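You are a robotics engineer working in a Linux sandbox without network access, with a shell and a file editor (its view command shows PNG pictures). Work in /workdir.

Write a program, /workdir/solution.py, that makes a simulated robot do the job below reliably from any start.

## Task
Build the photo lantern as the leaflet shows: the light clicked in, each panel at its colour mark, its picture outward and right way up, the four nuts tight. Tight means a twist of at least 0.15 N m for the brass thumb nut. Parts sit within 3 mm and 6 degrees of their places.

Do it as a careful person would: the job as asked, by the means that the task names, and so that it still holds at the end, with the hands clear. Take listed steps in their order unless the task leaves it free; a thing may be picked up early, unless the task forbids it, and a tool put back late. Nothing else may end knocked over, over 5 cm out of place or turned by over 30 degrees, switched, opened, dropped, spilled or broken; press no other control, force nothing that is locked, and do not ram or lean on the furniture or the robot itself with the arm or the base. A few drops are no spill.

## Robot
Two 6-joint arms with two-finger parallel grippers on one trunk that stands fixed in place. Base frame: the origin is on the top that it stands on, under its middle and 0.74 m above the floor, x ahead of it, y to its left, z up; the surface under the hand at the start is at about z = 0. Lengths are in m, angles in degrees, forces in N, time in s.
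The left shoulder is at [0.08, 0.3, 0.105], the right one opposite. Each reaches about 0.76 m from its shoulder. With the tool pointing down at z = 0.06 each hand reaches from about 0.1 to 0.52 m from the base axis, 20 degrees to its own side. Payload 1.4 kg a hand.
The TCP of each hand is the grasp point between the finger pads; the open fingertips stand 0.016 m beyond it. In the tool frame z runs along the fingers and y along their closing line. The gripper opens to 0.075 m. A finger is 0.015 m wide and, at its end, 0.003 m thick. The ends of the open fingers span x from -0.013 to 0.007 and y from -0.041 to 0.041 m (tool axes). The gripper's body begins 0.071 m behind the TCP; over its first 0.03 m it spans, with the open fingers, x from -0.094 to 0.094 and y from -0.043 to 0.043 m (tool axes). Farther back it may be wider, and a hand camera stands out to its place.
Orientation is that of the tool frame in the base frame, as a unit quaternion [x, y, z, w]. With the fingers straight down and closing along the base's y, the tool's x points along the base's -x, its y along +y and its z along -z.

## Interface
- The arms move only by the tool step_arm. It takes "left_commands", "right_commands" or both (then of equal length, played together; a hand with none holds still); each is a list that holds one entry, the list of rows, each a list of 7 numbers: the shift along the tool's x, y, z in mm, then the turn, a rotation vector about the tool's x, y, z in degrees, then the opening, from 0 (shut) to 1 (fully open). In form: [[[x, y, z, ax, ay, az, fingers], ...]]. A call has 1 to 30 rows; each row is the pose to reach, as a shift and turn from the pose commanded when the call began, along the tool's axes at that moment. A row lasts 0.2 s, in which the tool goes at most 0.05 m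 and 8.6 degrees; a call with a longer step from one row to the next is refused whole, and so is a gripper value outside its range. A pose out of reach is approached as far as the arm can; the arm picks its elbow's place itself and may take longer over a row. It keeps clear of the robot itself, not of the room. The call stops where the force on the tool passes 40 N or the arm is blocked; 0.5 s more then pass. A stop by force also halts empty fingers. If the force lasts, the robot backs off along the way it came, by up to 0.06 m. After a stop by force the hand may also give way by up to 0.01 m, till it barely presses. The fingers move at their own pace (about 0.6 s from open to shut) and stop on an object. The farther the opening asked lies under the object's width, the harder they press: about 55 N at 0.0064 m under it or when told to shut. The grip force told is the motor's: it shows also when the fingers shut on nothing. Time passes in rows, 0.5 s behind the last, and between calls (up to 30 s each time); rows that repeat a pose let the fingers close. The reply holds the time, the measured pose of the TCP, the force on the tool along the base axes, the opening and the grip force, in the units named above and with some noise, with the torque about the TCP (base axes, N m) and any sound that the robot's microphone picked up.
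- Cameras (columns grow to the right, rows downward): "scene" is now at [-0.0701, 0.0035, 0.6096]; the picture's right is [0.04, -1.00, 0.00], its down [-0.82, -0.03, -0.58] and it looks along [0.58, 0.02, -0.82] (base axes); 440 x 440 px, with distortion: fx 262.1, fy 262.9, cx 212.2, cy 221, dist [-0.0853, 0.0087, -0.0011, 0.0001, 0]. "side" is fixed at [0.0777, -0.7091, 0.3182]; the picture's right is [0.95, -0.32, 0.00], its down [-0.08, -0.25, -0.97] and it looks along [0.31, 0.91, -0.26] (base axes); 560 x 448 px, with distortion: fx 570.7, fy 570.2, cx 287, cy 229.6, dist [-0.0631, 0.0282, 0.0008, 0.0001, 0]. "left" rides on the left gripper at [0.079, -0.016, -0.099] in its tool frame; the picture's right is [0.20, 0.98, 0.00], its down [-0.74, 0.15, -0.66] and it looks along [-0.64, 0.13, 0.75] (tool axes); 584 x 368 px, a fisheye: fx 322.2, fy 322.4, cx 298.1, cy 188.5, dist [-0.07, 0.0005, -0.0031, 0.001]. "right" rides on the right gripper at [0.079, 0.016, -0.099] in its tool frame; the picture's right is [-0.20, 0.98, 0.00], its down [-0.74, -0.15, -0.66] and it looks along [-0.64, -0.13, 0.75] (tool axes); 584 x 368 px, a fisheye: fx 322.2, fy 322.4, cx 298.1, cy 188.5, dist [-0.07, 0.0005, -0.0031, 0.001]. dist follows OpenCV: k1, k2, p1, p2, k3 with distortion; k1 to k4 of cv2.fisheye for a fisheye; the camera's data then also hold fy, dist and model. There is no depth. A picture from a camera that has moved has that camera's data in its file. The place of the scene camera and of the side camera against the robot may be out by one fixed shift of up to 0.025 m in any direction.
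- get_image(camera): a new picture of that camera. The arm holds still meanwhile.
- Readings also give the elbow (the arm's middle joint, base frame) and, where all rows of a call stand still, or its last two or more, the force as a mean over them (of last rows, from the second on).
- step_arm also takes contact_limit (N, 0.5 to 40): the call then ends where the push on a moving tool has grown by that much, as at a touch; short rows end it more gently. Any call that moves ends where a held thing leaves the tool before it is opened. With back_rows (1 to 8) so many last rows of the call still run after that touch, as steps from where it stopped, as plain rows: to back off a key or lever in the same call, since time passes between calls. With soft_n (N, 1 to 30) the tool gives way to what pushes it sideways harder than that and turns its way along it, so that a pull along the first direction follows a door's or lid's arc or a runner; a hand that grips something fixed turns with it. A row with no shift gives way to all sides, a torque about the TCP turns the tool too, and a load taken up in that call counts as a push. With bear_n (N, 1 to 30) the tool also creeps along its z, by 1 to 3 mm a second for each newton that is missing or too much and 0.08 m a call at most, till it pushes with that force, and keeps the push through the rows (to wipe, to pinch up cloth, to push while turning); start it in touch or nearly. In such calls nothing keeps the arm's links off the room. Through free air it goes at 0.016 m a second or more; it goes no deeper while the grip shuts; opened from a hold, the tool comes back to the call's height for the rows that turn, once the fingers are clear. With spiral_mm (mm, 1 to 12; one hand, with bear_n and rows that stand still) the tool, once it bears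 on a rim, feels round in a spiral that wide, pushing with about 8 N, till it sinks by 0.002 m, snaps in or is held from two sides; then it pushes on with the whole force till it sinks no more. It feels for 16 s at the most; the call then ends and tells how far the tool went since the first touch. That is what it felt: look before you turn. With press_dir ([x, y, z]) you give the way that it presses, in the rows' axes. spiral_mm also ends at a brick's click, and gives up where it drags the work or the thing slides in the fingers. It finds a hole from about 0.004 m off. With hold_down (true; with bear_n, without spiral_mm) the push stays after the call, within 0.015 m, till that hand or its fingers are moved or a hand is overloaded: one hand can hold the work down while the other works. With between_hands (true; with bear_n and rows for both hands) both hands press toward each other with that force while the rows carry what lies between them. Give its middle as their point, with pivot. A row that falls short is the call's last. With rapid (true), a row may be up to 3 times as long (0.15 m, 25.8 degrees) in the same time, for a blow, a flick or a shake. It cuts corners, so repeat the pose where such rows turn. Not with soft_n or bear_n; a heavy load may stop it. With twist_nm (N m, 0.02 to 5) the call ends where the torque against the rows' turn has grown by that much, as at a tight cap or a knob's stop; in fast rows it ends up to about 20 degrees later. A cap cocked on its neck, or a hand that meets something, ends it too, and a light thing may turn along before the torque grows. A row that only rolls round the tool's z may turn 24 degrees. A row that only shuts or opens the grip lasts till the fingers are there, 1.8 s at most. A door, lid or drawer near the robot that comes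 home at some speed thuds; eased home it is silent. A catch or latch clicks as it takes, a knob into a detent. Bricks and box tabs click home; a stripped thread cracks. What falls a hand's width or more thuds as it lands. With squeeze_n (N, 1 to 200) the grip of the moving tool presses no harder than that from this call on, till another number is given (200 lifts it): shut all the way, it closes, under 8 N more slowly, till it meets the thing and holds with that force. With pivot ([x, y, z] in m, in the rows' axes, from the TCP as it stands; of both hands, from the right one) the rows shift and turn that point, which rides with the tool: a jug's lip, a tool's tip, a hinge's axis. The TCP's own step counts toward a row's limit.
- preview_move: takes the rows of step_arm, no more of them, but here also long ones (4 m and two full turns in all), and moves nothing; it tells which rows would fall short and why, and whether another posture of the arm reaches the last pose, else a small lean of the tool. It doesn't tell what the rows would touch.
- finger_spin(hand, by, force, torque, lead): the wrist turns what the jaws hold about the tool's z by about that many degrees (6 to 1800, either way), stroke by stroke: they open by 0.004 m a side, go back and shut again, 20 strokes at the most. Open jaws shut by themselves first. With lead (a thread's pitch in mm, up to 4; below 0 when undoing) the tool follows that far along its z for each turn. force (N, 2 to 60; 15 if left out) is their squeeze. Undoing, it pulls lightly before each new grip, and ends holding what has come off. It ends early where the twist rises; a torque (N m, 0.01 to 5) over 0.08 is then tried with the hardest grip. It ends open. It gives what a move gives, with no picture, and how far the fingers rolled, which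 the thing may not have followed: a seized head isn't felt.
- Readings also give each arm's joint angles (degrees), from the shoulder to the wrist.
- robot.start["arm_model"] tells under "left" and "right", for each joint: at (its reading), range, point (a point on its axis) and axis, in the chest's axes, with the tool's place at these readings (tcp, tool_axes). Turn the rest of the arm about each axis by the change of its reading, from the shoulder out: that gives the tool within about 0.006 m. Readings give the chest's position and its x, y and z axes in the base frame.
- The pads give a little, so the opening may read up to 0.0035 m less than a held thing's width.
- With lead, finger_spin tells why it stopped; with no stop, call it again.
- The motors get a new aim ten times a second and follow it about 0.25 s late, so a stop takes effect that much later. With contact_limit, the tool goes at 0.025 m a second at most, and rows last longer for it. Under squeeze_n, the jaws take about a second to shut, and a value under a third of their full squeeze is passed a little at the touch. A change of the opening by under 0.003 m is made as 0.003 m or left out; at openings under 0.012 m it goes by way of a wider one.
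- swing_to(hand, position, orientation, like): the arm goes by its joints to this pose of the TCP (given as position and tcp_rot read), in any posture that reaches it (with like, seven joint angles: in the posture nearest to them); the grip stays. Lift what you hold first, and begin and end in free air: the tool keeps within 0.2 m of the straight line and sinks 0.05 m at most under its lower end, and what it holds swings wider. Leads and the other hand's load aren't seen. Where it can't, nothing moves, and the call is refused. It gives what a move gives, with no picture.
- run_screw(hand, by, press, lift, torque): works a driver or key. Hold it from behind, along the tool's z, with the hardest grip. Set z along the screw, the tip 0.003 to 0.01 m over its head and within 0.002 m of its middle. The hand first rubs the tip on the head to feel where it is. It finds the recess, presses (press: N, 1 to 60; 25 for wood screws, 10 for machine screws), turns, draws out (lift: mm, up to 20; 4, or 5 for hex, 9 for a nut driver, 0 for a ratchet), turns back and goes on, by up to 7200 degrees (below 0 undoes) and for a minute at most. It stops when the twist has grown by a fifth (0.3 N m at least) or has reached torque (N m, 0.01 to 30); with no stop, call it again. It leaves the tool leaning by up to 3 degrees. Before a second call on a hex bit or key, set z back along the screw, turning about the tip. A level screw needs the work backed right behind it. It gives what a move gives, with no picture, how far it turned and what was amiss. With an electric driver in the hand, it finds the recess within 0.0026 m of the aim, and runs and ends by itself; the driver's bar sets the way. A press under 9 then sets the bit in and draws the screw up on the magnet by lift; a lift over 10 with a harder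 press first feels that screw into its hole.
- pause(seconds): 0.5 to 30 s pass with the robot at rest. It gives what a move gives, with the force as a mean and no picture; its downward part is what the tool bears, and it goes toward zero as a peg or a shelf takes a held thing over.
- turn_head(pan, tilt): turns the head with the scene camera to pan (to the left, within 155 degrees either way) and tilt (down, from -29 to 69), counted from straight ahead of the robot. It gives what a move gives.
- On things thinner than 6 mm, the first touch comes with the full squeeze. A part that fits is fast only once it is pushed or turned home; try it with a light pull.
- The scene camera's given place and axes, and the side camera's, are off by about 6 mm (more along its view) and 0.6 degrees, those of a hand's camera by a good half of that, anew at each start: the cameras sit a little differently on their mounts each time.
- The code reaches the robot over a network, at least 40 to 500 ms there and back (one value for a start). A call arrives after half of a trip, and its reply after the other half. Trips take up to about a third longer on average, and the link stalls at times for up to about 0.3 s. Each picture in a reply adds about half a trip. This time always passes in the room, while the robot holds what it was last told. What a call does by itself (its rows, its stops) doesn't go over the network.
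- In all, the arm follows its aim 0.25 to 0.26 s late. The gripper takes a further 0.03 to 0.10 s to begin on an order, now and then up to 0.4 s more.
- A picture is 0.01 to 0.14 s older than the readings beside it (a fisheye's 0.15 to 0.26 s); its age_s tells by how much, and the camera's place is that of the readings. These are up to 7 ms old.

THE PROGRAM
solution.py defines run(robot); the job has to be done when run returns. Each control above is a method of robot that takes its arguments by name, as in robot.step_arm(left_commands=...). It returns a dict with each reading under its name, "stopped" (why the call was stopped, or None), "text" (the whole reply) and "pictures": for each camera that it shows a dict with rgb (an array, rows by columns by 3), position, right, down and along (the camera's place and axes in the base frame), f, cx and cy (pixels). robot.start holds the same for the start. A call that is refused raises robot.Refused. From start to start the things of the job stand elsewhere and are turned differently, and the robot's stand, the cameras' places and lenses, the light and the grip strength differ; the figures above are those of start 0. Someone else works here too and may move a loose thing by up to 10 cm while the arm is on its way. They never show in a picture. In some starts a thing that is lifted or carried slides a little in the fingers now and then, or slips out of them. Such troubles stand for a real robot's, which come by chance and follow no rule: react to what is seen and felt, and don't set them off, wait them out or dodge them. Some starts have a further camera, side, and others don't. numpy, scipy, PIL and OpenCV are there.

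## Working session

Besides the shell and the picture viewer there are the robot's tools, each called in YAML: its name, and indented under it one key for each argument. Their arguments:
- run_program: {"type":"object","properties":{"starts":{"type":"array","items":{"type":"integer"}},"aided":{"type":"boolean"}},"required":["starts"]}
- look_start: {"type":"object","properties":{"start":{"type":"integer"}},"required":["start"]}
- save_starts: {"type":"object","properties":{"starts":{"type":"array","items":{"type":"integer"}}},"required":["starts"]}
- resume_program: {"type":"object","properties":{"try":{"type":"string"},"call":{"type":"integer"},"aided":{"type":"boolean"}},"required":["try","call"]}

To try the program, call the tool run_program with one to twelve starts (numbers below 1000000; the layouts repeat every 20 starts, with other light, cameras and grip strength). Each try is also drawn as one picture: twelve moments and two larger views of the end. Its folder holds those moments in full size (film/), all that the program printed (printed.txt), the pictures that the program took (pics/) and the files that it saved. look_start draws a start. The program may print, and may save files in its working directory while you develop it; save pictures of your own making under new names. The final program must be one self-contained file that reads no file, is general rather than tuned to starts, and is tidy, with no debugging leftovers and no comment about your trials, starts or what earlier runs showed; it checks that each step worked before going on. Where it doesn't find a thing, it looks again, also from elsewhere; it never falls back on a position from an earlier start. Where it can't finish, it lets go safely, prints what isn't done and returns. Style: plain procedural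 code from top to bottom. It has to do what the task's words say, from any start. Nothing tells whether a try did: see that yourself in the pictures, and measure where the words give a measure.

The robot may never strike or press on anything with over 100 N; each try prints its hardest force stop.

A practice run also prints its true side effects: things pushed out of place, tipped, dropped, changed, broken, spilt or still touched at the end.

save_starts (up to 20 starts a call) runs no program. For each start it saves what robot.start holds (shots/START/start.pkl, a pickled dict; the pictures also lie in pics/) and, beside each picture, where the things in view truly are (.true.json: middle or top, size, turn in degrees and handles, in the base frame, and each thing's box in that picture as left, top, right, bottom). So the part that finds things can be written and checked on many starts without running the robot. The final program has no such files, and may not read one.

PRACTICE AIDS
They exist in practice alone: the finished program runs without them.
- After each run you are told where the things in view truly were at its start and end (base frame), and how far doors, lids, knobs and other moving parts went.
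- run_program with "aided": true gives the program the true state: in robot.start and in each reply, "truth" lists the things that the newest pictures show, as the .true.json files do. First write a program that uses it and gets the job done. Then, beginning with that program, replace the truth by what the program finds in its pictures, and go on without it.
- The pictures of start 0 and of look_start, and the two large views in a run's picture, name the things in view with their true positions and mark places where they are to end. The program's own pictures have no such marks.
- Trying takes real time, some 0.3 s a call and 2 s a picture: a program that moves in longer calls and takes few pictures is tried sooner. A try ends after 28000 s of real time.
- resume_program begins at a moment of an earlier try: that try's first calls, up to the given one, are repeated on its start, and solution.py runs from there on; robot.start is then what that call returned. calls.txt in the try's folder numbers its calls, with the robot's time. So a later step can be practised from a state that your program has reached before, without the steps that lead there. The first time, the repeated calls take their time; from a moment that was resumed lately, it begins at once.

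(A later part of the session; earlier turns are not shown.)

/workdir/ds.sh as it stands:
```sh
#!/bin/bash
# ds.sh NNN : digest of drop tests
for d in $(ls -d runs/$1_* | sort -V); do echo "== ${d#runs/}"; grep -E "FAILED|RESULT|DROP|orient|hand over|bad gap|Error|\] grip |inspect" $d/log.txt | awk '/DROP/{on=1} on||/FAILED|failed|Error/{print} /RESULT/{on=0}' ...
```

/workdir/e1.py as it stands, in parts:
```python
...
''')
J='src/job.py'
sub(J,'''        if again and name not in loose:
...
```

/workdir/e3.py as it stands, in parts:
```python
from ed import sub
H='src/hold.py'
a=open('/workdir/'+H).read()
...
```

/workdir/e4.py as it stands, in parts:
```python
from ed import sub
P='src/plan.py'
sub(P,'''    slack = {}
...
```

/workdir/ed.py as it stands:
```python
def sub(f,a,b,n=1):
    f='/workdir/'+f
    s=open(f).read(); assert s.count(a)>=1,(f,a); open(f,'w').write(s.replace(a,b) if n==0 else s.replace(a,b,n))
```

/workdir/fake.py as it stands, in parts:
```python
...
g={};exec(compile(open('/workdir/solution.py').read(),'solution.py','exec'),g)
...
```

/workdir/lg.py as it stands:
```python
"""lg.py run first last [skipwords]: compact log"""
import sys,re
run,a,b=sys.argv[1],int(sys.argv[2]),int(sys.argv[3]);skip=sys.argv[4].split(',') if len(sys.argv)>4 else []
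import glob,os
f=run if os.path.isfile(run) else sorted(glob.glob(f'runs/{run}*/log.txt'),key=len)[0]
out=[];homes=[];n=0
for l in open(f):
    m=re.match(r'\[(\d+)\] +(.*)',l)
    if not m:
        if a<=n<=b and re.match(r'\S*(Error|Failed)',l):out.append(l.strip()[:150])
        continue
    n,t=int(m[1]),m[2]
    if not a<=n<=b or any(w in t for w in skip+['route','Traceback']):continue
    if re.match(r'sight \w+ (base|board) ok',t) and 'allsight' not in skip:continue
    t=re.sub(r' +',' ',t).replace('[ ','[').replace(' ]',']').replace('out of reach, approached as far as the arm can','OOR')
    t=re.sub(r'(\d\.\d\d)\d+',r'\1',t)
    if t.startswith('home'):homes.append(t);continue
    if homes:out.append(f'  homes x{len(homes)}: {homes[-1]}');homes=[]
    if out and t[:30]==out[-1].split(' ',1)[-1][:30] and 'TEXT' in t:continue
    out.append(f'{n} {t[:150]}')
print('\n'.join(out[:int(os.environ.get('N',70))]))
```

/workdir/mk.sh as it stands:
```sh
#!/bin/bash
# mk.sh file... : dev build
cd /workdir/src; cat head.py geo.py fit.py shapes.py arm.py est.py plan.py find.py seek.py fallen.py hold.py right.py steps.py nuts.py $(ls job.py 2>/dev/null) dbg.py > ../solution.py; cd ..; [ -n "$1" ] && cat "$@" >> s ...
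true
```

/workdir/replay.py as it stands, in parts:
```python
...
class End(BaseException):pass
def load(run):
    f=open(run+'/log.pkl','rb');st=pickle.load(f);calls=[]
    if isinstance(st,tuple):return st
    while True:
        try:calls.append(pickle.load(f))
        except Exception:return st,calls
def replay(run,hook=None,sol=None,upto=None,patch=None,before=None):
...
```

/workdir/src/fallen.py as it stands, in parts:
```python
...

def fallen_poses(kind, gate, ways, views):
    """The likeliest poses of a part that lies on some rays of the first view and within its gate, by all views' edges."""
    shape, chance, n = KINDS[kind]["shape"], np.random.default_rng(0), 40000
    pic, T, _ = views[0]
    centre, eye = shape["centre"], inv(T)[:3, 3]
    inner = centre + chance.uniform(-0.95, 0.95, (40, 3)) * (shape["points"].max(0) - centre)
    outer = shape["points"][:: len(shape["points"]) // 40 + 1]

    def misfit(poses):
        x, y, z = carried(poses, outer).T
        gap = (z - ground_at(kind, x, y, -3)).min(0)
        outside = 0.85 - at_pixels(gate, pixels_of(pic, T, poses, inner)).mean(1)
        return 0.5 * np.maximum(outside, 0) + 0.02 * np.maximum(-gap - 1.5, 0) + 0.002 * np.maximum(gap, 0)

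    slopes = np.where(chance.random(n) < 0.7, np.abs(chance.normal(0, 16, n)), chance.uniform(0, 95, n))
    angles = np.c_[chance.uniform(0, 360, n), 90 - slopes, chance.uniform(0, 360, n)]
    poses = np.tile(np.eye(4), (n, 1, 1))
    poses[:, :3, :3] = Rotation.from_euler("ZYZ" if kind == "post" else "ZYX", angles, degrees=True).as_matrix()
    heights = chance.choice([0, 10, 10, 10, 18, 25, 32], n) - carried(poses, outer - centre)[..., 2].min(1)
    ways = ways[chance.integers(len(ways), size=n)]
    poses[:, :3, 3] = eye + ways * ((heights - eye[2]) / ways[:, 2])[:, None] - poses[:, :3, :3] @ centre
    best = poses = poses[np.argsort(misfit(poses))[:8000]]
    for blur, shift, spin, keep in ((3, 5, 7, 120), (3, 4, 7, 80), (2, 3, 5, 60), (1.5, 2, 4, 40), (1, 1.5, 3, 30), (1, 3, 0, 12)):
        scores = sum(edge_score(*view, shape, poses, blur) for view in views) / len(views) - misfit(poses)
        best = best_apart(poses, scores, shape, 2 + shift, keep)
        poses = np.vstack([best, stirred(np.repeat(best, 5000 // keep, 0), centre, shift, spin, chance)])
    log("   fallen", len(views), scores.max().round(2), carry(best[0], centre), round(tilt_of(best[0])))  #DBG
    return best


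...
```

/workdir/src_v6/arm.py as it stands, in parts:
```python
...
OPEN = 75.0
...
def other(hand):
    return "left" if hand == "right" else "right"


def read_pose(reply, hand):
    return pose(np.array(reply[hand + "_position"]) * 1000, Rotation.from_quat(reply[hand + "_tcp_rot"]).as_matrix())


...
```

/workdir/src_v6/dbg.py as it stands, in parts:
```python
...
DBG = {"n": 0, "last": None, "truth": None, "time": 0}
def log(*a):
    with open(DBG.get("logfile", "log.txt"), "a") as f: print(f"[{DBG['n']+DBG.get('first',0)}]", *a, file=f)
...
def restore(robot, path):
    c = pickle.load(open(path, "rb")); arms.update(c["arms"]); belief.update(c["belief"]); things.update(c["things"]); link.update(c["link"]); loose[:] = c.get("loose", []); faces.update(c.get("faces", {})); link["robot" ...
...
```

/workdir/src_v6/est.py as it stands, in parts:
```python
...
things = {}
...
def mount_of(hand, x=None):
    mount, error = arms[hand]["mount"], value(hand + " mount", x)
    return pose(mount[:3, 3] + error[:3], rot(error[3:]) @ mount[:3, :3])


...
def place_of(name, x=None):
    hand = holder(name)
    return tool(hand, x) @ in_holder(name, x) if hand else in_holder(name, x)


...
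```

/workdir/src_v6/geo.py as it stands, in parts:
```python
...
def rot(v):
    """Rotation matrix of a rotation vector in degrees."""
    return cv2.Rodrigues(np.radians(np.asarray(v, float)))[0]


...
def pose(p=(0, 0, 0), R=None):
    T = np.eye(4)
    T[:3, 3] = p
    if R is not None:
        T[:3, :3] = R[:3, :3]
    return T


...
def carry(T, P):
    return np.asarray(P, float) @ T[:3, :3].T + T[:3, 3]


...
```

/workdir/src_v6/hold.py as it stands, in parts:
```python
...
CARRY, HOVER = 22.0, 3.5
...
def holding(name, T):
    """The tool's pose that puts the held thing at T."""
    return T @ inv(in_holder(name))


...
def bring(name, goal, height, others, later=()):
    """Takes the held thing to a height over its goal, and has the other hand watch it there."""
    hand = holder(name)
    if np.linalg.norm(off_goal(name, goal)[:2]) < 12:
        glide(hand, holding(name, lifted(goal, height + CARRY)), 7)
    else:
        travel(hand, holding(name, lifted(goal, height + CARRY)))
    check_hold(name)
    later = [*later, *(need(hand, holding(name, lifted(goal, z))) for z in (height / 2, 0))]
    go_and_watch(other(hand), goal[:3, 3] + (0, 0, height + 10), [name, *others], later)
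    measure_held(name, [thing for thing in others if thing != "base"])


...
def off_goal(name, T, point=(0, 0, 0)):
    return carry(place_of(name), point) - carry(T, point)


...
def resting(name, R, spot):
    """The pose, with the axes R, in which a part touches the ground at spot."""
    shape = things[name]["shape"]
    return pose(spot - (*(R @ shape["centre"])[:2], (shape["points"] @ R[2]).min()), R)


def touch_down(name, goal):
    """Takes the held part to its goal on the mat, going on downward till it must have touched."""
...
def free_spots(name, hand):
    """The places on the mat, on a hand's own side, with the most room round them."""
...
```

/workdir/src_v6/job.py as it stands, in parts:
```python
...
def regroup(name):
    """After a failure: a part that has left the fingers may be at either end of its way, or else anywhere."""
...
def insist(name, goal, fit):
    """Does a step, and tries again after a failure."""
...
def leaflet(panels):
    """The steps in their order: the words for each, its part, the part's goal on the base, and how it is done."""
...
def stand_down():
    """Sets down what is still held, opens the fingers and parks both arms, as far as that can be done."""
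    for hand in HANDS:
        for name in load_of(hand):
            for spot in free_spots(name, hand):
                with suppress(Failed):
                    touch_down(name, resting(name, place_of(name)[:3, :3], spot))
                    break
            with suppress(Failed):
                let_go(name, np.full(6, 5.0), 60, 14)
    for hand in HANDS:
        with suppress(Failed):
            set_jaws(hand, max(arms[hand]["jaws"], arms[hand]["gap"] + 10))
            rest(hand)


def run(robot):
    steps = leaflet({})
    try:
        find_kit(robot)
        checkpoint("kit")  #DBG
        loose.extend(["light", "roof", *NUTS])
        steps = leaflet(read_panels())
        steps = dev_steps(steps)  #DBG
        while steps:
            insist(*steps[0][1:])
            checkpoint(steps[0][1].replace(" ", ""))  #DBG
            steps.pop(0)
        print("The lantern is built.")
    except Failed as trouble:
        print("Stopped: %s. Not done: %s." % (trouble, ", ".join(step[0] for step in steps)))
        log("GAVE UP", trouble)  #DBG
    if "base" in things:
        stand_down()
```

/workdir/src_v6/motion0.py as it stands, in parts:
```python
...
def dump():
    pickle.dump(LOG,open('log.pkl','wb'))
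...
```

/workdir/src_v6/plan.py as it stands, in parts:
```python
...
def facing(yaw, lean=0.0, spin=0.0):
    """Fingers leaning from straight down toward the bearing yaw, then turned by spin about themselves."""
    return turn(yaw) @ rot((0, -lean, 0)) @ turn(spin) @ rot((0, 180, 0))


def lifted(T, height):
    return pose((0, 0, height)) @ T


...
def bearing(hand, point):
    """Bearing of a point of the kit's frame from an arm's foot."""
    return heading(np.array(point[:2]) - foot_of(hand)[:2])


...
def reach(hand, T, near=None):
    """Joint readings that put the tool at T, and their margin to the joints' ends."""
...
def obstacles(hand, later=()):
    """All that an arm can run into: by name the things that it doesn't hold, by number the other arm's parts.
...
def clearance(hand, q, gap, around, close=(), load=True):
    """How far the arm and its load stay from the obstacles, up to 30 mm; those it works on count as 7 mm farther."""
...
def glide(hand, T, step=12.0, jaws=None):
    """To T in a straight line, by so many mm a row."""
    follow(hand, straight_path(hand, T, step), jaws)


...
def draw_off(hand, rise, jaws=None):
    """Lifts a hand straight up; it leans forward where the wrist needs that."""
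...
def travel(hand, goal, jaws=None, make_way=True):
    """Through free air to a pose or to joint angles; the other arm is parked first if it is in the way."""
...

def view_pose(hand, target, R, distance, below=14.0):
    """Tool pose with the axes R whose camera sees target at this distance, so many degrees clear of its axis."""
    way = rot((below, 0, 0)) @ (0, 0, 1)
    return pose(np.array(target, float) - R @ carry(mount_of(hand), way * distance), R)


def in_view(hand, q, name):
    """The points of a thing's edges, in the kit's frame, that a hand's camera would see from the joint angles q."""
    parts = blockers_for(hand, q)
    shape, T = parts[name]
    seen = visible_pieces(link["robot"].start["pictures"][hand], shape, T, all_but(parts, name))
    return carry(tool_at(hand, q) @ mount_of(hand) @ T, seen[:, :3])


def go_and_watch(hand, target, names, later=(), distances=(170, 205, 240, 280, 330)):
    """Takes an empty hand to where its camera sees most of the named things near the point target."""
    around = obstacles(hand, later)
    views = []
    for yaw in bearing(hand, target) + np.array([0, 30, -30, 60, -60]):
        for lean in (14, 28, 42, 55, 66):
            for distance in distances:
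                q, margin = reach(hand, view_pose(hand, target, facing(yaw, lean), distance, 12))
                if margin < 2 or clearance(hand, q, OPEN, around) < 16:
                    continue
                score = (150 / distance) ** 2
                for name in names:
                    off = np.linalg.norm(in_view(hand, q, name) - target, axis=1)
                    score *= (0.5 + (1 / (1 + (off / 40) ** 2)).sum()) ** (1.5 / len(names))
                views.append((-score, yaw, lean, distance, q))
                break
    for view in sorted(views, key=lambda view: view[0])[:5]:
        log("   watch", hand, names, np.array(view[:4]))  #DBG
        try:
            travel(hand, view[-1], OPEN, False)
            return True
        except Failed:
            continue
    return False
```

View /workdir/view/a.png

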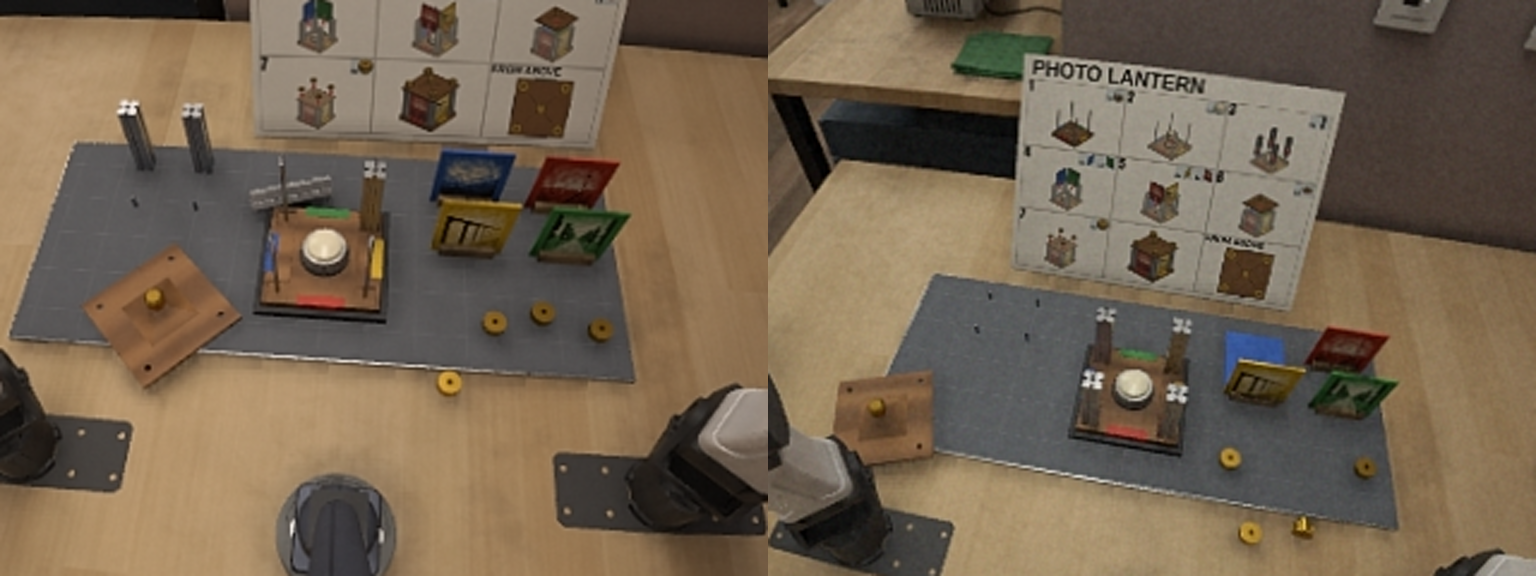

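```bash
cd /workdir && python3 - <<'E'
from ed import sub
sub('src/plan.py','''def view_pose(hand, target, R, distance, below=14.0):
    """Tool pose with the axes R whose camera sees target at this distance, so many degrees clear of its axis."""
    way = rot((below, 0, 0)) @ (0, 0, 1)
    return pose(np.array(target, float) - R @ carry(mount_of(hand), way * distance), R)
''','''def view_pose(hand, target, R, away, below=14.0, aside=0.0):
    """Tool pose with the axes R whose camera sees target so far away, and so many degrees off its axis."""
    way = rot((below, aside, 0)) @ (0, 0, 1)
    return pose(np.array(target, float) - R @ carry(mount_of(hand), way * away), R)
''')
s=open('src/plan.py').read()
i=s.index('def go_and_watch')
s=s[:i]+'''def go_and_watch(hand, target, names, later=(), distances=(170, 205, 240, 280, 330)):
    """Takes an empty hand to where its camera sees most of the named things near the point target.

    Where it can't face them, it looks past them."""
    around = obstacles(hand, later)
    yaws = bearing(hand, target) + np.array([0, 30, -30, 60, -60])
    for asides in ((0,), (-30, 30)):
        views = []
        for aside, yaw, lean in product(asides, yaws, (14, 28, 42, 55, 66)):
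            for away in distances:
                q, margin = reach(hand, view_pose(hand, target, facing(yaw, lean), away, 12, aside))
                if margin < 2 or clearance(hand, q, OPEN, around) < 16:
                    continue
                offs = [np.linalg.norm(in_view(hand, q, name) - target, axis=1) for name in names]
                shown = np.array([0.5 + (1 / (1 + (off / 40) ** 2)).sum() for off in offs])
                if len(offs[0]) >= 16:
                    views.append((-(150 / away) ** 2 * shown.prod() ** (1.5 / len(names)), yaw, lean, away, aside, q))
                break
        for view in sorted(views, key=lambda view: view[0])[:5]:
            log("   watch", hand, names, np.array(view[:5]))  #DBG
            with suppress(Failed):
                travel(hand, view[-1], OPEN, False)
                return True
    log("   NO VIEW", hand, names)  #DBG
    return False


'''
open('src/plan.py','w').write(s)
sub('src/hold.py','''        glide(hand, holding(name, lifted(goal, height + CARRY)), 7)
''','''        draw_off(hand, max(height + CARRY - off_goal(name, goal)[2], 1))
''')
sub('src/job.py','''            for spot in free_spots(name, hand):
                with suppress(Failed):
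                    touch_down(name, resting(name, place_of(name)[:3, :3], spot))
                    break
''','''            spots = free_spots(name, hand) + free_spots(name, other(hand))
            for goal in [*(resting(name, place_of(name)[:3, :3], spot) for spot in spots), things[name]["start"]]:
                with suppress(Failed):
                    touch_down(name, goal)
                    break
''')
E
cat > dumpat.py <<'E'
"""dumpat.py run call: replays a try up to the first failure at or after that call and keeps the state for a resume"""
import sys
from replay import *
run,at=sys.argv[1],int(sys.argv[2]); keep={}
def patch(g):
    old,rp=g['regroup'],g['read_panels']
    def read(): keep['panels']=rp(); return keep['panels']
    def rg(name):
        if g['DBG']['n']<at: return old(name)
        pickle.dump(dict(faces=g['faces'],loose=g['loose'],arms=g['arms'],belief=g['belief'],things=g['things'],link={k:v for k,v in g['link'].items() if k!='robot'},n=g['DBG']['n'],name=name,panels=keep['panels'],tried=g['tried'],start=g['link']['robot'].start),open('/workdir/resume.pkl','wb')); print('resume at',g['DBG']['n'],name); raise End()
    g['regroup'],g['read_panels']=rg,read
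replay('runs/'+run,patch=patch)
E
cat > src/exp40.py <<'E'
def main(robot):
    c=pickle.load(open('/workdir/resume.pkl','rb')); restore(robot,'/workdir/resume.pkl'); robot.start=c['start']
    steps=leaflet(c['panels']); steps=steps[[s[1] for s in steps].index(c['name']):][:2]
    regroup(c['name']); old=place
    def first(name,goal,fit,again): return old(name,goal,fit,again or name==c['name'])
    globals()['place']=first
    try:
        for s in steps: insist(*s[1:]); log('RESULT',s[0],'ok')
    except Failed as e: log('RESULT failed',e)
    stand_down()
E
OMP_NUM_THREADS=1 python3 dumpat.py 026_start113 140; ./mk.sh && ./fk.sh 12 1; grep -c "NO VIEW" /tmp/f12/log.txt /tmp/f1/log.txt; grep -h watch /tmp/f12/log.txt /tmp/f1/log.txt | grep -v " 0\. *\]$"; ./mk.sh src/exp40.py
```

```text
resume at 150 post 2
== 12 The lantern is built. time 1113 calls 722 light 1.0 left |post 1 1.0 left |post 2 1.0 left |post 0 1.0 left |post 3 1.0 left |panel 0 0.75 right |stand 1.0 [ -65. -125. 10. 0. 0. 140.8]|panel 2 1.0 right |stand 1.0 [ -30. -125. 10. 0. 0. 16.38]|panel 1 1.0 left |panel 3 1.0 right |roof 0.59 left |nut 0 1.0 left |sweep left 24. 46.18..-103.82|nut 1 1.0 right |sweep right 30. 111.49..-18.51|nut 2 1.0 right |sweep right 36. 126.79..-3.21|nut 3 1.0 right |sweep right 24. 130.76..-19.24|
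== 1 The lantern is built. time 1129 calls 722 light 1.0 left |post 1 1.0 left |post 2 1.0 left |post 0 1.0 left |post 3 1.0 left |panel 0 1.0 right |stand 1.0 [ 60. -125. 10. 0. 0. -174.09]|panel 2 1.0 right |stand 1.0 [ 60. -125. 10. 0. 0. 5.91]|panel 1 1.0 left |panel 3 1.0 right |roof 1.0 left |nut 0 1.0 right |sweep right 30. 119.44..-10.56|nut 1 1.0 left |sweep left 24. 25.42..-124.58|nut 2 1.0 right |sweep right 24. 139.6..-10.4|nut 3 1.0 right |sweep right 24. 133...-17.|
/tmp/f12/log.txt:0
/tmp/f1/log.txt:0
[240]    watch left ['panel 0', 'post 2', 'post 3'] [-62.56 -92.65  55.   205.   -30.  ]
[609]    watch left ['nut 2', 'roof'] [-84.98 -67.5   55.   280.   -30.  ]
[505]    watch right ['nut 1'] [-384.96   25.76   28.    149.26  -30.  ]
```

```bash
cd /workdir && python3 - <<'E'
from ed import sub
sub('src/hold.py','''        draw_off(hand, max(height + CARRY - off_goal(name, goal)[2], 1))
''','''        draw_off(hand, max(height + CARRY - off_goal(name, goal)[2], 1))
        with suppress(Failed):
            glide(hand, holding(name, lifted(goal, height + CARRY)), 7)
''')
E
./mk.sh src/exp40.py; python3 -c "import ast;ast.parse(open('solution.py').read())"
```

```text
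(no output)
```

resume_program:
  try: "026_start113"
  call: 150
  aided: true

```text
start 113: the program ran to its end; ended at 758 s after 298 calls; force stops 0; side effects: none; picture: runs/027_start113/film.png
truly, at the start (base frame, m): lantern post middle [0.407, 0.18, 0.056], turned -90.0 degrees; red lantern panel middle [0.375, -0.23, 0.054], turned -90.0 degrees; lantern post middle [0.345, 0.18, 0.056], turned -90.0 degrees; yellow lantern panel middle [0.309, -0.122, 0.054], turned -90.0 degrees; lantern post middle [0.407, 0.25, 0.056], turned -90.0 degrees; green lantern panel middle [0.309, -0.23, 0.054], turned -90.0 degrees; lantern post middle [0.345, 0.25, 0.056], turned -90.0 degrees; blue lantern panel middle [0.375, -0.122, 0.054], turned -90.0 degrees; lantern roof middle [0.21, 0.194, 0.028], turned -45.0 degrees; lantern puck light middle [0.406, 0.108, 0.023], turned 177.0 degrees; brass thumb nut middle [0.153, -0.101, 0.009], turned -103.0 degrees; brass thumb nut middle [0.217, -0.146, 0.019], turned -90.0 degrees; brass thumb nut middle [0.232, -0.196, 0.019], turned 81.0 degrees; brass thumb nut middle [0.217, -0.254, 0.019], turned -90.0 degrees; photo lantern leaflet middle [0.569, -0.077, 0.133], turned -88.0 degrees; lantern base middle [0.283, 0.03, 0.068], turned -90.0 degrees
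truly, at the end (base frame, m): lantern post middle [0.407, 0.18, 0.056], turned -90.0 degrees; red lantern panel middle [0.375, -0.23, 0.054], turned -90.0 degrees; lantern post middle [0.365, 0.074, 0.024], turned 19.0 degrees; yellow lantern panel middle [0.309, -0.122, 0.054], turned -90.0 degrees; lantern post middle [0.407, 0.25, 0.056], turned -90.0 degrees; green lantern panel middle [0.309, -0.23, 0.054], turned -90.0 degrees; lantern post middle [0.328, -0.015, 0.068], turned 180.0 degrees; blue lantern panel middle [0.375, -0.122, 0.054], turned -90.0 degrees; lantern roof middle [0.21, 0.194, 0.028], turned -45.0 degrees; lantern puck light middle [0.283, 0.03, 0.038], turned 118.0 degrees; brass thumb nut middle [0.153, -0.101, 0.009], turned -103.0 degrees; brass thumb nut middle [0.217, -0.146, 0.019], turned -90.0 degrees; brass thumb nut middle [0.232, -0.196, 0.019], turned 81.0 degrees; brass thumb nut middle [0.217, -0.254, 0.019], turned -90.0 degrees; lantern base middle [0.283, 0.03, 0.068], turned -90.0 degrees; orange club t-shirt middle [0.265, -0.584, 0.033], its own corners (two of the hem, then the upper outer ends) [[0.199, -0.587, 0.002], [0.256, -0.589, 0.001], [0.293, -0.683, 0.001], [0.208, -0.506, 0.006]], the middle of its top edge [0.347, -0.59, 0.002], 20% lying open
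```

```bash
cd /workdir; N=40 python3 lg.py 027_start113 150 300 "sight ,retake,CHECKP,watch,route,spots,scene" | cut -c1-150
```

```text
150 LOST post 2
153 fallen 1 0.19 [44.6 5.17 53.18] 40
167 fallen 4 0.11 [46.38 7.09 52.39] 40
170 inspect post 2 0 0.0 [0. 0. 0. 0.]
176 inspect post 2 0 0.0 [0. 0. 0. 0.]
192 fallen 4 -0.03 [105.97 160.09 44.21] 57
195 inspect post 2 0 0.0 [0. 0. 0. 0.]
201 inspect post 2 0 0.0 [0. 0. 0. 0.]
201 FAILED the post 2 wasn't found
207 fallen 1 0.2 [49.55 4.76 48.12] 41
221 fallen 4 0.1 [51.32 4.44 52.27] 38
224 inspect post 2 0 0.0 [0. 0. 0. 0.]
230 inspect post 2 0 0.0 [0. 0. 0. 0.]
246 fallen 4 -0.03 [104.85 159.5 45.41] 56
249 inspect post 2 0 0.0 [0. 0. 0. 0.]
255 inspect post 2 0 0.0 [0. 0. 0. 0.]
255 FAILED the post 2 wasn't found
261 fallen 1 0.19 [36.31 5.17 64.15] 39
275 fallen 4 0.11 [38.83 4.25 59.97] 40
278 inspect post 2 0 0.0 [0. 0. 0. 0.]
284 inspect post 2 0 0.0 [0. 0. 0. 0.]
300 fallen 4 -0.03 [104.2 160. 46.45] 57
```

```bash
cd /workdir && cat > t84.py <<'E'
"""t84.py run: dumps the arguments of fallen_poses calls to /tmp/fp_run_k.pkl"""
import sys
from replay import *
run=sys.argv[1]; K=[0]; MAX=int(sys.argv[2]) if len(sys.argv)>2 else 2
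def patch(g):
    old=g['fallen_poses']
    def fp(kind,gate,ways,views):
        pickle.dump(dict(kind=kind,gate=gate,ways=ways,views=views,before=g['link']['before'],truth=g['DBG']['truth'],arms=g['arms'],belief=g['belief'],things=g['things'],loose=g['loose'],link={k:v for k,v in g['link'].items() if k!='robot'}),open(f'/tmp/fp_{run}_{K[0]}.pkl','wb')); K[0]+=1
        if K[0]>=MAX: raise End()
        return old(kind,gate,ways,views)
    g['fallen_poses']=fp
replay('runs/'+run,patch=patch)
E
OMP_NUM_THREADS=1 python3 t84.py 027_start113; python3 - <<'E'
import pickle,cv2,numpy as np
d=pickle.load(open('/tmp/fp_027_start113_1.pkl','rb'))
pic=d['views'][0][0]
def c(a): 
    a=a if a.ndim==3 else np.dstack([a*255]*3).astype(np.uint8)
    return cv2.resize(a[115:235,120:270],None,fx=3.5,fy=3.5,interpolation=cv2.INTER_NEAREST)
top=np.hstack([c(d['before'][0]['rgb']),c(pic['rgb']),c(d['gate'])])
bot=np.hstack([cv2.resize(v[0]['rgb'],(525,331)) for v in d['views'][1:4]])
cv2.imwrite('view/a.png',np.vstack([top,bot])[...,::-1])
E
```

```text
(no output)
```

View /workdir/view/a.png

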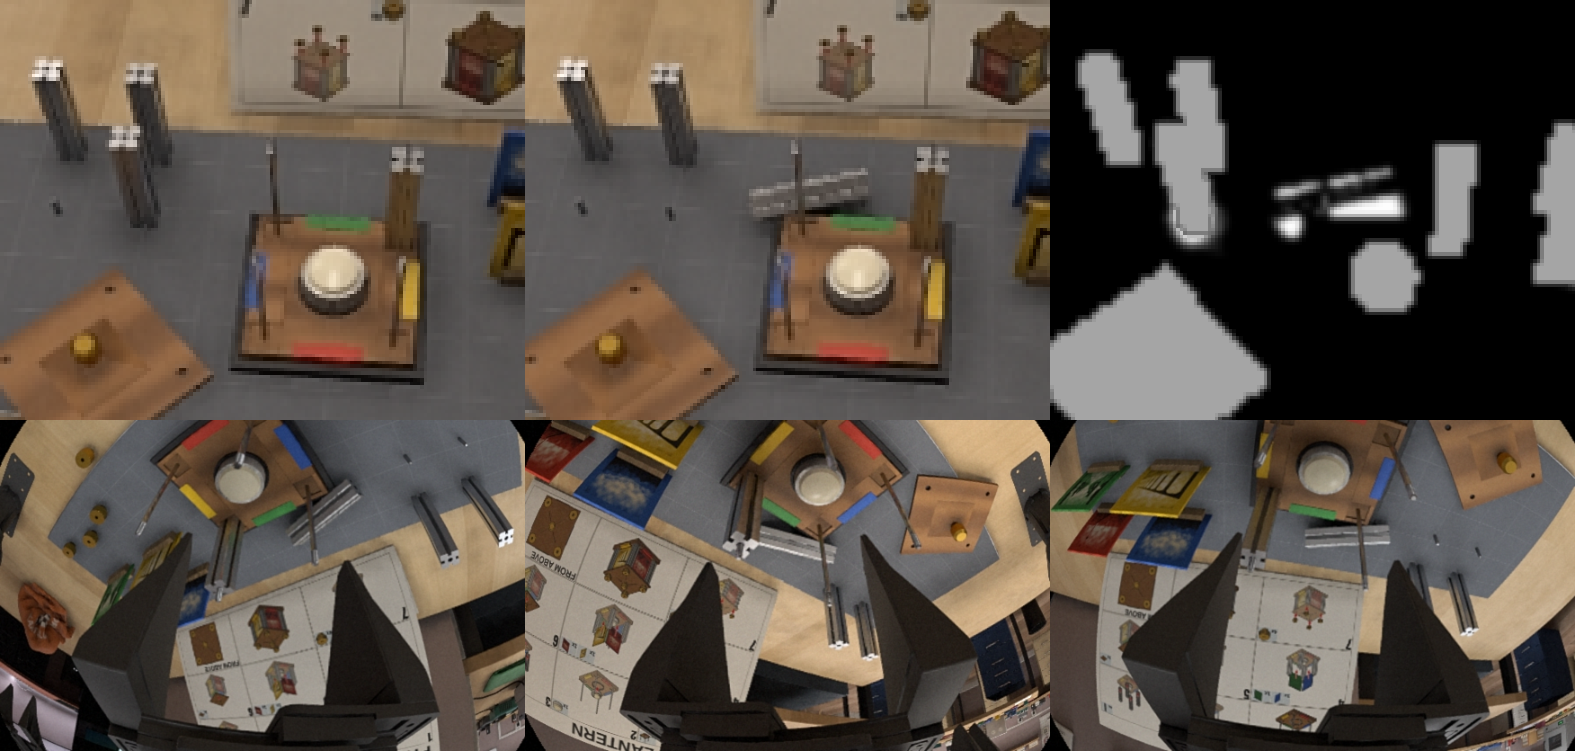

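```bash
cd /workdir && cat > t85.py <<'E'
import glob,sys,cv2
from replay import *
np.set_printoptions(suppress=True,precision=2,linewidth=200)
# noise of the scene difference in all runs with drops
for run in sorted(glob.glob('runs/026_start*'))[:12]:
    st,calls=load(run)
    P=[c[2]['pictures']['scene']['rgb'] for c in calls[:200] if c[0]=='get_image' and c[1]['camera']=='scene'][-2:]
    a,b=(cv2.GaussianBlur(np.sqrt(p.astype(np.float32)),(0,0),.7) for p in P)
    gain=np.median(a/np.maximum(b,.5),(0,1))
    d=np.linalg.norm(a-b,axis=2)[140:260,100:340]; e=np.linalg.norm(a-b*gain,axis=2)[140:260,100:340]
    print(run[9:],gain,np.percentile(d,[50,80,90]),np.percentile(e,[50,80,90]))
d=pickle.load(open('/tmp/fp_027_start113_1.pkl','rb'))
a,b=(cv2.GaussianBlur(np.sqrt(p['rgb'].astype(np.float32)),(0,0),.7) for p in (d['views'][0][0],d['before'][0]))
print(np.linalg.norm(a-b,axis=2)[160:182,203:209].T.round(1))
E
OMP_NUM_THREADS=1 python3 t85.py; ls t*.py | tr '\n' ' '; ls /tmp/*.pkl | head; grep -l "fallen_poses\|find_fallen" t*.py
```

```text
start112 [1. 1. 1.] [0.12 0.21 0.3 ] [0.12 0.22 0.3 ]
start113 [1. 1. 1.] [0.06 0.12 0.2 ] [0.06 0.12 0.2 ]
start114 [1. 1. 1.] [0.16 0.31 0.43] [0.16 0.31 0.43]
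start115 [1. 1. 1.] [0.06 0.11 0.17] [0.06 0.11 0.17]
start116 [1. 1. 1.] [0.16 0.3  0.42] [0.16 0.3  0.42]
start117 [1. 1. 1.] [0.05 0.1  0.17] [0.05 0.1  0.16]
start118 [1. 1. 1.] [0.1  0.19 0.27] [0.1  0.19 0.27]
start119 [1. 1. 1.] [0.14 0.26 0.37] [0.14 0.26 0.37]
start120 [1. 1. 1.] [0.06 0.11 0.18] [0.06 0.11 0.18]
start121 [1. 1. 1.] [0.09 0.18 0.27] [0.09 0.18 0.27]
start123 [1. 1. 1.] [0.09 0.17 0.25] [0.09 0.17 0.25]
start125 [1. 1. 1.] [0.14 0.26 0.37] [0.14 0.26 0.37]
[[ 0.1  0.3  0.3  0.3  0.2  1.1  2.9  2.   0.5  1.2  0.8  0.8  0.6  1.7  6.8  9.5  4.1  0.3  0.1  0.3  0.2  0. ]
 [ 0.1  0.2  0.3  0.4  0.1  1.4  2.6  1.4  0.6  1.1  1.3  0.8  0.7  2.4  7.5  9.8  4.4  0.5  0.1  0.1  0.   0.1]
 [ 0.1  0.2  0.3  0.3  0.4  2.1  2.3  0.4  0.9  1.1  1.1  1.   1.1  3.4  8.5 10.3  5.1  0.7  0.1  0.1  0.1  0. ]
 [ 0.1  0.2  0.4  0.3  0.4  2.2  2.2  0.4  1.3  1.1  0.6  0.5  1.3  4.6  9.5 10.9  5.7  1.   0.1  0.1  0.1  0.1]
 [ 0.1  0.2  0.3  0.4  0.1  1.7  2.   0.6  1.4  1.1  0.4  0.3  1.5  5.5  9.7 10.3  4.9  0.7  0.1  0.   0.1  0.1]
 [ 0.2  0.3  0.4  0.3  0.2  1.6  1.8  0.6  1.3  1.2  0.5  0.5  1.7  5.9  9.2  8.7  3.5  0.4  0.1  0.1  0.   0. ]]
t1.py t10.py t11.py t12.py t13.py t14.py t15.py t16.py t17.py t18.py t19.py t2.py t20.py t21.py t22.py t23.py t24.py t25.py t26.py t27.py t28.py t29.py t3.py t30.py t31.py t32.py t33.py t34.py t35.py t36.py t4.py t40.py t41.py t42.py t43.py t44.py t45.py t5.py t50.py t51.py t52.py t53.py t54.py t55.py t56.py t57.py t58.py t59.py t6.py t60.py t61.py t62.py t63.py t64.py t65.py t66.py t67.py t68.py t69.py t7.py t70.py t71.py t8.py t80.py t81.py t82.py t83.py t84.py t85.py t9.py tools_dump.py tools_dump2.py tr.py tru.py /tmp/fallen_panel.pkl
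/tmp/fallen_post.pkl
/tmp/fp_027_start113_0.pkl
/tmp/fp_027_start113_1.pkl
/tmp/lag.pkl
/tmp/self.pkl
/tmp/st.pkl
t53.py
t84.py
```

```bash
cd /workdir && cat t53.py; grep -l "fallen_post.pkl\|fallen_%s\|fallen_{" t*.py; ls -la /tmp/fallen_p*.pkl; for r in 020 022 023; do ./ds.sh $r 2>/dev/null | grep -A2 -B1 "DROP post" | cut -c1-330 | head -24; done
```

```text
import pickle,sys,cv2,time
from env import *
import dev
from replay import load
if 'fallen_poses' not in globals(): exec(open('src/fallen.py').read())
ims=[];out={}
for s in (0,1,2,4):
    D=pickle.load(open(f'runs/020_start{s}/drops.pkl','rb'))
    st,c=load(f'runs/020_start{s}'); setup(s); kit=link['kit']
    before=[r['pictures']['scene'] for k,kw,r in c if k=='get_image' and kw['camera']=='scene'][1]
    for d in D:
        name=d['name'];kind=kind_of(name);pic,T=d['views'][0]; prev=before; before=pic
        if kind!=sys.argv[1]: continue
        t=time.time();shape=KINDS[kind]['shape'];k=int(name[-1])
        old=pose((*PINS[k],MAT_TOP)) if kind=='post' else pose((*STANDS[k],MAT_TOP))
        gate=changes(pic,prev); gate=np.minimum(gate,1-0.45*covered(pic,[(shape,T@old)]))
        yy,xx=np.indices(gate.shape); w=rays(pic,np.c_[xx.ravel(),yy.ravel()])@T[:3,:3]; e=inv(T)[:3,3]; g=e+w*((20-e[2])/w[:,2])[:,None]
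        gate*=((np.abs(g[:,1])<400)&(g[:,0]<240)&(g[:,0]>-260)).reshape(gate.shape)
        if (gate>.8).sum()<20: print(s,name,'no change'); continue
        views=[(p,V,1-covered(p,[(KINDS[kind_of(n)]['shape'],V@X) for n,X in d['things'].items() if kind_of(n) in KINDS])) for p,V in d['views']]
        P,sc=fallen_poses(kind,gate,views)
        res=[]
        for X in P:
            M=pose(shape['centre'])
            vs=[(p,shape,lambda z,V=V:V@X@M@nudge(z)@inv(M),[(KINDS[kind_of(n)]['shape'],V@Y) for n,Y in d['things'].items() if kind_of(n) in KINDS]) for p,V,_ in views[1:]]
            z,cov,sh,cnt=fit(vs,(3,3,3,4,4,8),wide=True); res.append((sh,X@M@nudge(z)@inv(M)))
        print('   ',np.array([r[0] for r in res])); res.sort(key=lambda r:-r[0]); P=np.array([r[1] for r in res])
        ce=carry(P[0],shape['centre']); tr=[o for o in d['truth'] if kind in o['name']]
        o=min(tr,key=lambda o:np.linalg.norm(np.array(o['centre'])*1000-kit[:3,3]-ce))
        print(s,name,len(views),'%.1fs'%(time.time()-t),sc[:3],ce,'err',ce-(np.array(o['centre'])*1000-kit[:3,3]),'tilt %.0f'%tilt_of(P[0]),o['tilt'],'slope %.0f'%np.degrees(np.arccos(abs(P[0][2,0]))))
        out[s,name]=P
        row=[]
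        for p,V,_ in views:
            E=visible_pieces(p,shape,V@P[0],[]); cc=project(p,carry(V,ce)); r=(70 if p['model']=='fisheye' else 55)*p['f']/np.linalg.norm(carry(V,ce))+8
            im=dev.draw(p,[(E,V@P[0],(0,255,0))],75/r,(cc[0]-r,cc[1]-r,cc[0]+r,cc[1]+r))
            if not im.size: im=np.zeros((150,150,3),np.uint8)
            cv2.putText(im,f"{s} {name}",(2,12),0,.4,(255,255,0),1); row.append(im[:150,:150])
        ims+=(row+[row[0]*0]*2)[:3]
dev.tile(ims,12); pickle.dump(out,open(f'/tmp/fallen_{sys.argv[1]}.pkl','wb'))
t53.py
t54.py
-rw-r--r-- 1 agent agent 22340 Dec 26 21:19 /tmp/fallen_panel.pkl
-rw-r--r-- 1 agent agent 23912 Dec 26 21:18 /tmp/fallen_post.pkl
== 020_start0
38 DROP post|48 g1.0 left |58 DROP post|68 g1.0 left |77 DROP post|86 g1.0 left |95 DROP post|104 g1.0 right |126 DROP panel|137 g1.0 right |163 DROP panel|173 g1.0 left |184 DROP panel|193 g1.0 right |204 DROP panel|
== 020_start1
36 DROP post|45 g1.0 left |54 DROP post|63 g1.0 left |72 DROP post|81 g1.0 left |90 DROP post|99 g1.0 right |122 DROP panel|132 g1.0 right |155 DROP panel|165 g1.0 left |178 DROP panel|188 g1.0 right |199 DROP panel|
== 020_start2
34 DROP post|43 g1.0 left |60 DROP post|69 g1.0 left |78 DROP post|87 g1.0 left |96 DROP post|105 g1.0 right |131 F a pose is out of the right arm's reach|131 g0.67 right |135 F wasn't where it had been|135 g1.0 left |149 DROP panel|159 g1.0 left |169 DROP panel|
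== 020_start4
36 DROP post|45 g1.0 left |55 DROP post|64 g1.0 left |73 DROP post|83 g1.0 left |92 DROP post|103 g1.0 right |119 DROP panel|129 g1.0 right |151 DROP panel|160 g1.0 left |176 DROP panel|185 g1.0 right |210 DROP panel|
44 DROP light|i0.59|i0.55|i0.76]|61 glight 1.0 left |97 RESULT light ok
109 DROP post|i0.68| try: _insist(name,goal,fit); log('RESULT',name,'ok')|TypeError: can't multiply sequence by non-int of type 'numpy.bool'|
== 023_start7
47 DROP light|i0.]|i0.]|i0.]|i0.]|i0.]|i0.|i0.|i0.|i0.|i0.]|i0.]|i0.|i0.|i0.]|i0.]|i0.]|i0.]|i0.]|i0.]|i0.]|149 F the light wasn't found|i0.|i0.|i0.]|i0.]|i0.|i0.|i0.|i0.|i0.]|i0.]|i0.|i0.|i0.]|i0.]|229 F the light wasn't found|i0.|i0.|i0.]|i0.|i0.|i0.|i0.|i0.]|i0.]|i0.|i0.|i0.]|i0.]|i0.]|306 F the light wasn't found|i0.|i0.|i0.
504 DROP post|i0.72|509 g1.0 left |540 RESULT ok
552 DROP post|i0.8| try: _insist(name,goal,fit); log('RESULT',name,'ok')|TypeError: can't multiply sequence by non-int of type 'numpy.bool'|
== 023_start9
46 DROP light|i0.77|51 glight 1.0 left |86 RESULT light ok
98 DROP post|i0.|i0.|i0.79|121 g0.39 left |150 RESULT ok
162 DROP post|i0.83| try: _insist(name,goal,fit); log('RESULT',name,'ok')|TypeError: can't multiply sequence by non-int of type 'numpy.bool'|
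== 023_start12
40 DROP light|i0.6|i0.59|i0.69]|59 glight 1.0 left |94 RESULT light ok
106 DROP post|i0.54|i0.89|125 g1.0 left |154 RESULT ok
166 DROP post|i0.58|i0.88| try: _insist(name,goal,fit); log('RESULT',name,'ok')|TypeError: can't multiply sequence by non-int of type 'numpy.bool'|
== 023_start15
52 DROP light|i0.]|i0.]|i0.]|i0.]|i0.]|i0.]|i0.]|i0.]|i0.]|119 F the light wasn't found|i0.]|i0.]|i0.]|i0.]|i0.]|i0.]|i0.]|i0.|i0.|182 F the light wasn't found|i0.]|i0.]|i0.]|i0.]|i0.]|i0.]|i0.]|242 F the light wasn't found|i0.]|i0.]|i0.]|i0.]|i0.]|i0.]|i0.]|i0.]|299 F the light wasn't found|i0.]|i0.]|i0.]|i0.]|i0.]|i0.]|i0.]|i0
382 DROP post|i0.81|387 g1.0 left |425 RESULT ok
437 DROP post|i0.81| try: _insist(name,goal,fit); log('RESULT',name,'ok')|TypeError: can't multiply sequence by non-int of type 'numpy.bool'|
== 023_start16
45 DROP light|i0.64]|53 glight 0.77 right |93 RESULT light ok
105 DROP post|i0.75|121 g0.32 left |159 RESULT ok
171 DROP post|i0.86| try: _insist(name,goal,fit); log('RESULT',name,'ok')|TypeError: can't multiply sequence by non-int of type 'numpy.bool'|
== 023_start18
46 DROP light|i0.]|i0.]|i0.]|i0.]|i0.]|i0.]|i0.]|i0.]|i0.]|i0.]|i0.]|i0.]|i0.]|i0.|i0.|139 F the light wasn't found|i0.]|i0.]|i0.]|i0.]|i0.]|i0.]|i0.]|i0.]|i0.]|i0.]|i0.]|i0.]|i0.]|i0.]|i0.]|228 F the light wasn't found|i0.]|i0.]|i0.]|i0.]|i0.]|i0.]|i0.|i0.|i0.]|i0.]|i0.]|i0.]|i0.]|i0.|i0.|318 F the light wasn't found|i0.]|i0.]|
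```

```bash
cd /workdir && cat > t86.py <<'E'
"""dumps the state at each find_fallen (first attempt) with its views: /workdir/fall/RUN_name.pkl"""
import sys
from replay import *
os.makedirs('fall',exist_ok=True)
for run in sys.argv[1:]:
    seen=set()
    def patch(g):
        old=g['fallen_poses']
        def fp(kind,gate,ways,views):
            name=sys._getframe(1).f_locals['name']
            if len(views)>1 and name not in seen:
                seen.add(name); print(run,name,g['DBG']['n'])
                vs=[({k:v for k,v in p.items() if k in('rgb','position','right','down','along','f','fy','cx','cy','dist','model','hand','n')},T,f) for p,T,f in views]
                pickle.dump(dict(name=name,views=vs,before=({'rgb':g['link']['before'][0]['rgb']},g['link']['before'][1]),truth=g['DBG']['truth'],arms=g['arms'],belief=g['belief'],things=g['things'],loose=g['loose'],faces=g['faces'],link={k:v for k,v in g['link'].items() if k not in('robot','before')},start=g['link']['robot'].start),open(f'/workdir/fall/{run}_{name.replace(" ","")}.pkl','wb'))
                if run.startswith('027'): raise End()
            return old(kind,gate,ways,views)
        g['fallen_poses']=fp
    try: replay('runs/'+run,patch=patch)
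    except Exception as e: print(run,repr(e)[:100])
E
grep -c "fallen [234]" runs/02[1-7]_start*/log.txt | grep -v ":0" | tr '\n' ' '; export OMP_NUM_THREADS=1; grep -l "fallen [234]" runs/02[1-7]_start*/log.txt | sed 's,runs/,,; s,/log.txt,,' | timeout 570 xargs -P2 -n1 python3 t86.py
```

```text
runs/022_start0/log.txt:6 runs/022_start1/log.txt:5 runs/022_start10/log.txt:8 runs/022_start2/log.txt:5 runs/022_start4/log.txt:5 runs/022_start8/log.txt:6 runs/023_start12/log.txt:2 runs/023_start15/log.txt:1 runs/023_start16/log.txt:2 runs/023_start18/log.txt:1 runs/023_start19/log.txt:1 runs/023_start3/log.txt:1 runs/023_start7/log.txt:1 runs/023_start9/log.txt:2 runs/027_start113/log.txt:11 022_start0 panel 0 208
022_start0 panel 2 260
022_start0 panel 1 412
022_start0 panel 3 545
The lantern is built.
022_start1 panel 0 191
022_start1 panel 2 245
022_start1 panel 1 471
022_start1 panel 3 583
The lantern is built.
022_start2 panel 0 198
022_start2 panel 2 275
022_start2 panel 1 366
022_start2 panel 3 498
The lantern is built.
022_start10 panel 0 192
022_start10 panel 2 285
022_start10 panel 1 418
022_start10 panel 3 698
The lantern is built.
022_start4 panel 2 254
022_start4 panel 1 419
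022_start4 panel 3 526
The lantern is built.
```

```bash
cd /workdir && export OMP_NUM_THREADS=1; (printf '%s\n' 027_start113 023_start9 023_start12 023_start16 023_start3 023_start7 023_start15 023_start18 023_start19 022_start8 | xargs -P2 -n1 python3 t86.py > /tmp/t86.txt 2>&1 &) ; for d in runs/01[3-9]_start* runs/021_start* runs/024_start* runs/026_start*; do n=$(grep -c "held thing left" $d/log.txt); l=$(grep -E "LOST|left the fingers" $d/log.txt | head -3 | sed -E 's/ +/ /g' | cut -c1-40| tr '\n' ' '); [ "$n$l" != 0 ] && echo "${d#runs/} $n $l | $(grep -m1 "held thing left" $d/log.txt | grep -oE '^\[[0-9]+\]|row [0-9]+' | head -2 | tr '\n' ' ') $(grep CHECKP $d/log.txt | tail -1 | awk '{print $3}')"; done; ls -d runs/01[3-9]_start* runs/021_start* runs/024_start* runs/026_start* | wc -l
```

```text
014_start0 2  | [65] row 19  turned
016_start12 3 [127] LOST post 0  raise Failed("the %s left the fingers"  <run_path>.Failed: the post 0 left the f  | [126] row 12  post2
019_start13 3 [168] LOST post 3  raise Failed("the %s left the fingers"  <run_path>.Failed: the post 3 left the f  | [167] row 4  post0
021_start23 2 [225] LOST panel 0  | [224] row 5  post3
021_start27 4 [669] LOST nut 3 [699] LOST nut 3  | [668] row 30  nut3t
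024_start100 2 [805] LOST nut 3  | [804] row 5  nut3
024_start106 2 [644] LOST nut 2  | [643] row 4  nut3
026_start113 2 [150] LOST post 2  | [149] row 5  post1
026_start125 2 [263] LOST panel 0  | [262] row 4  post3
66
```

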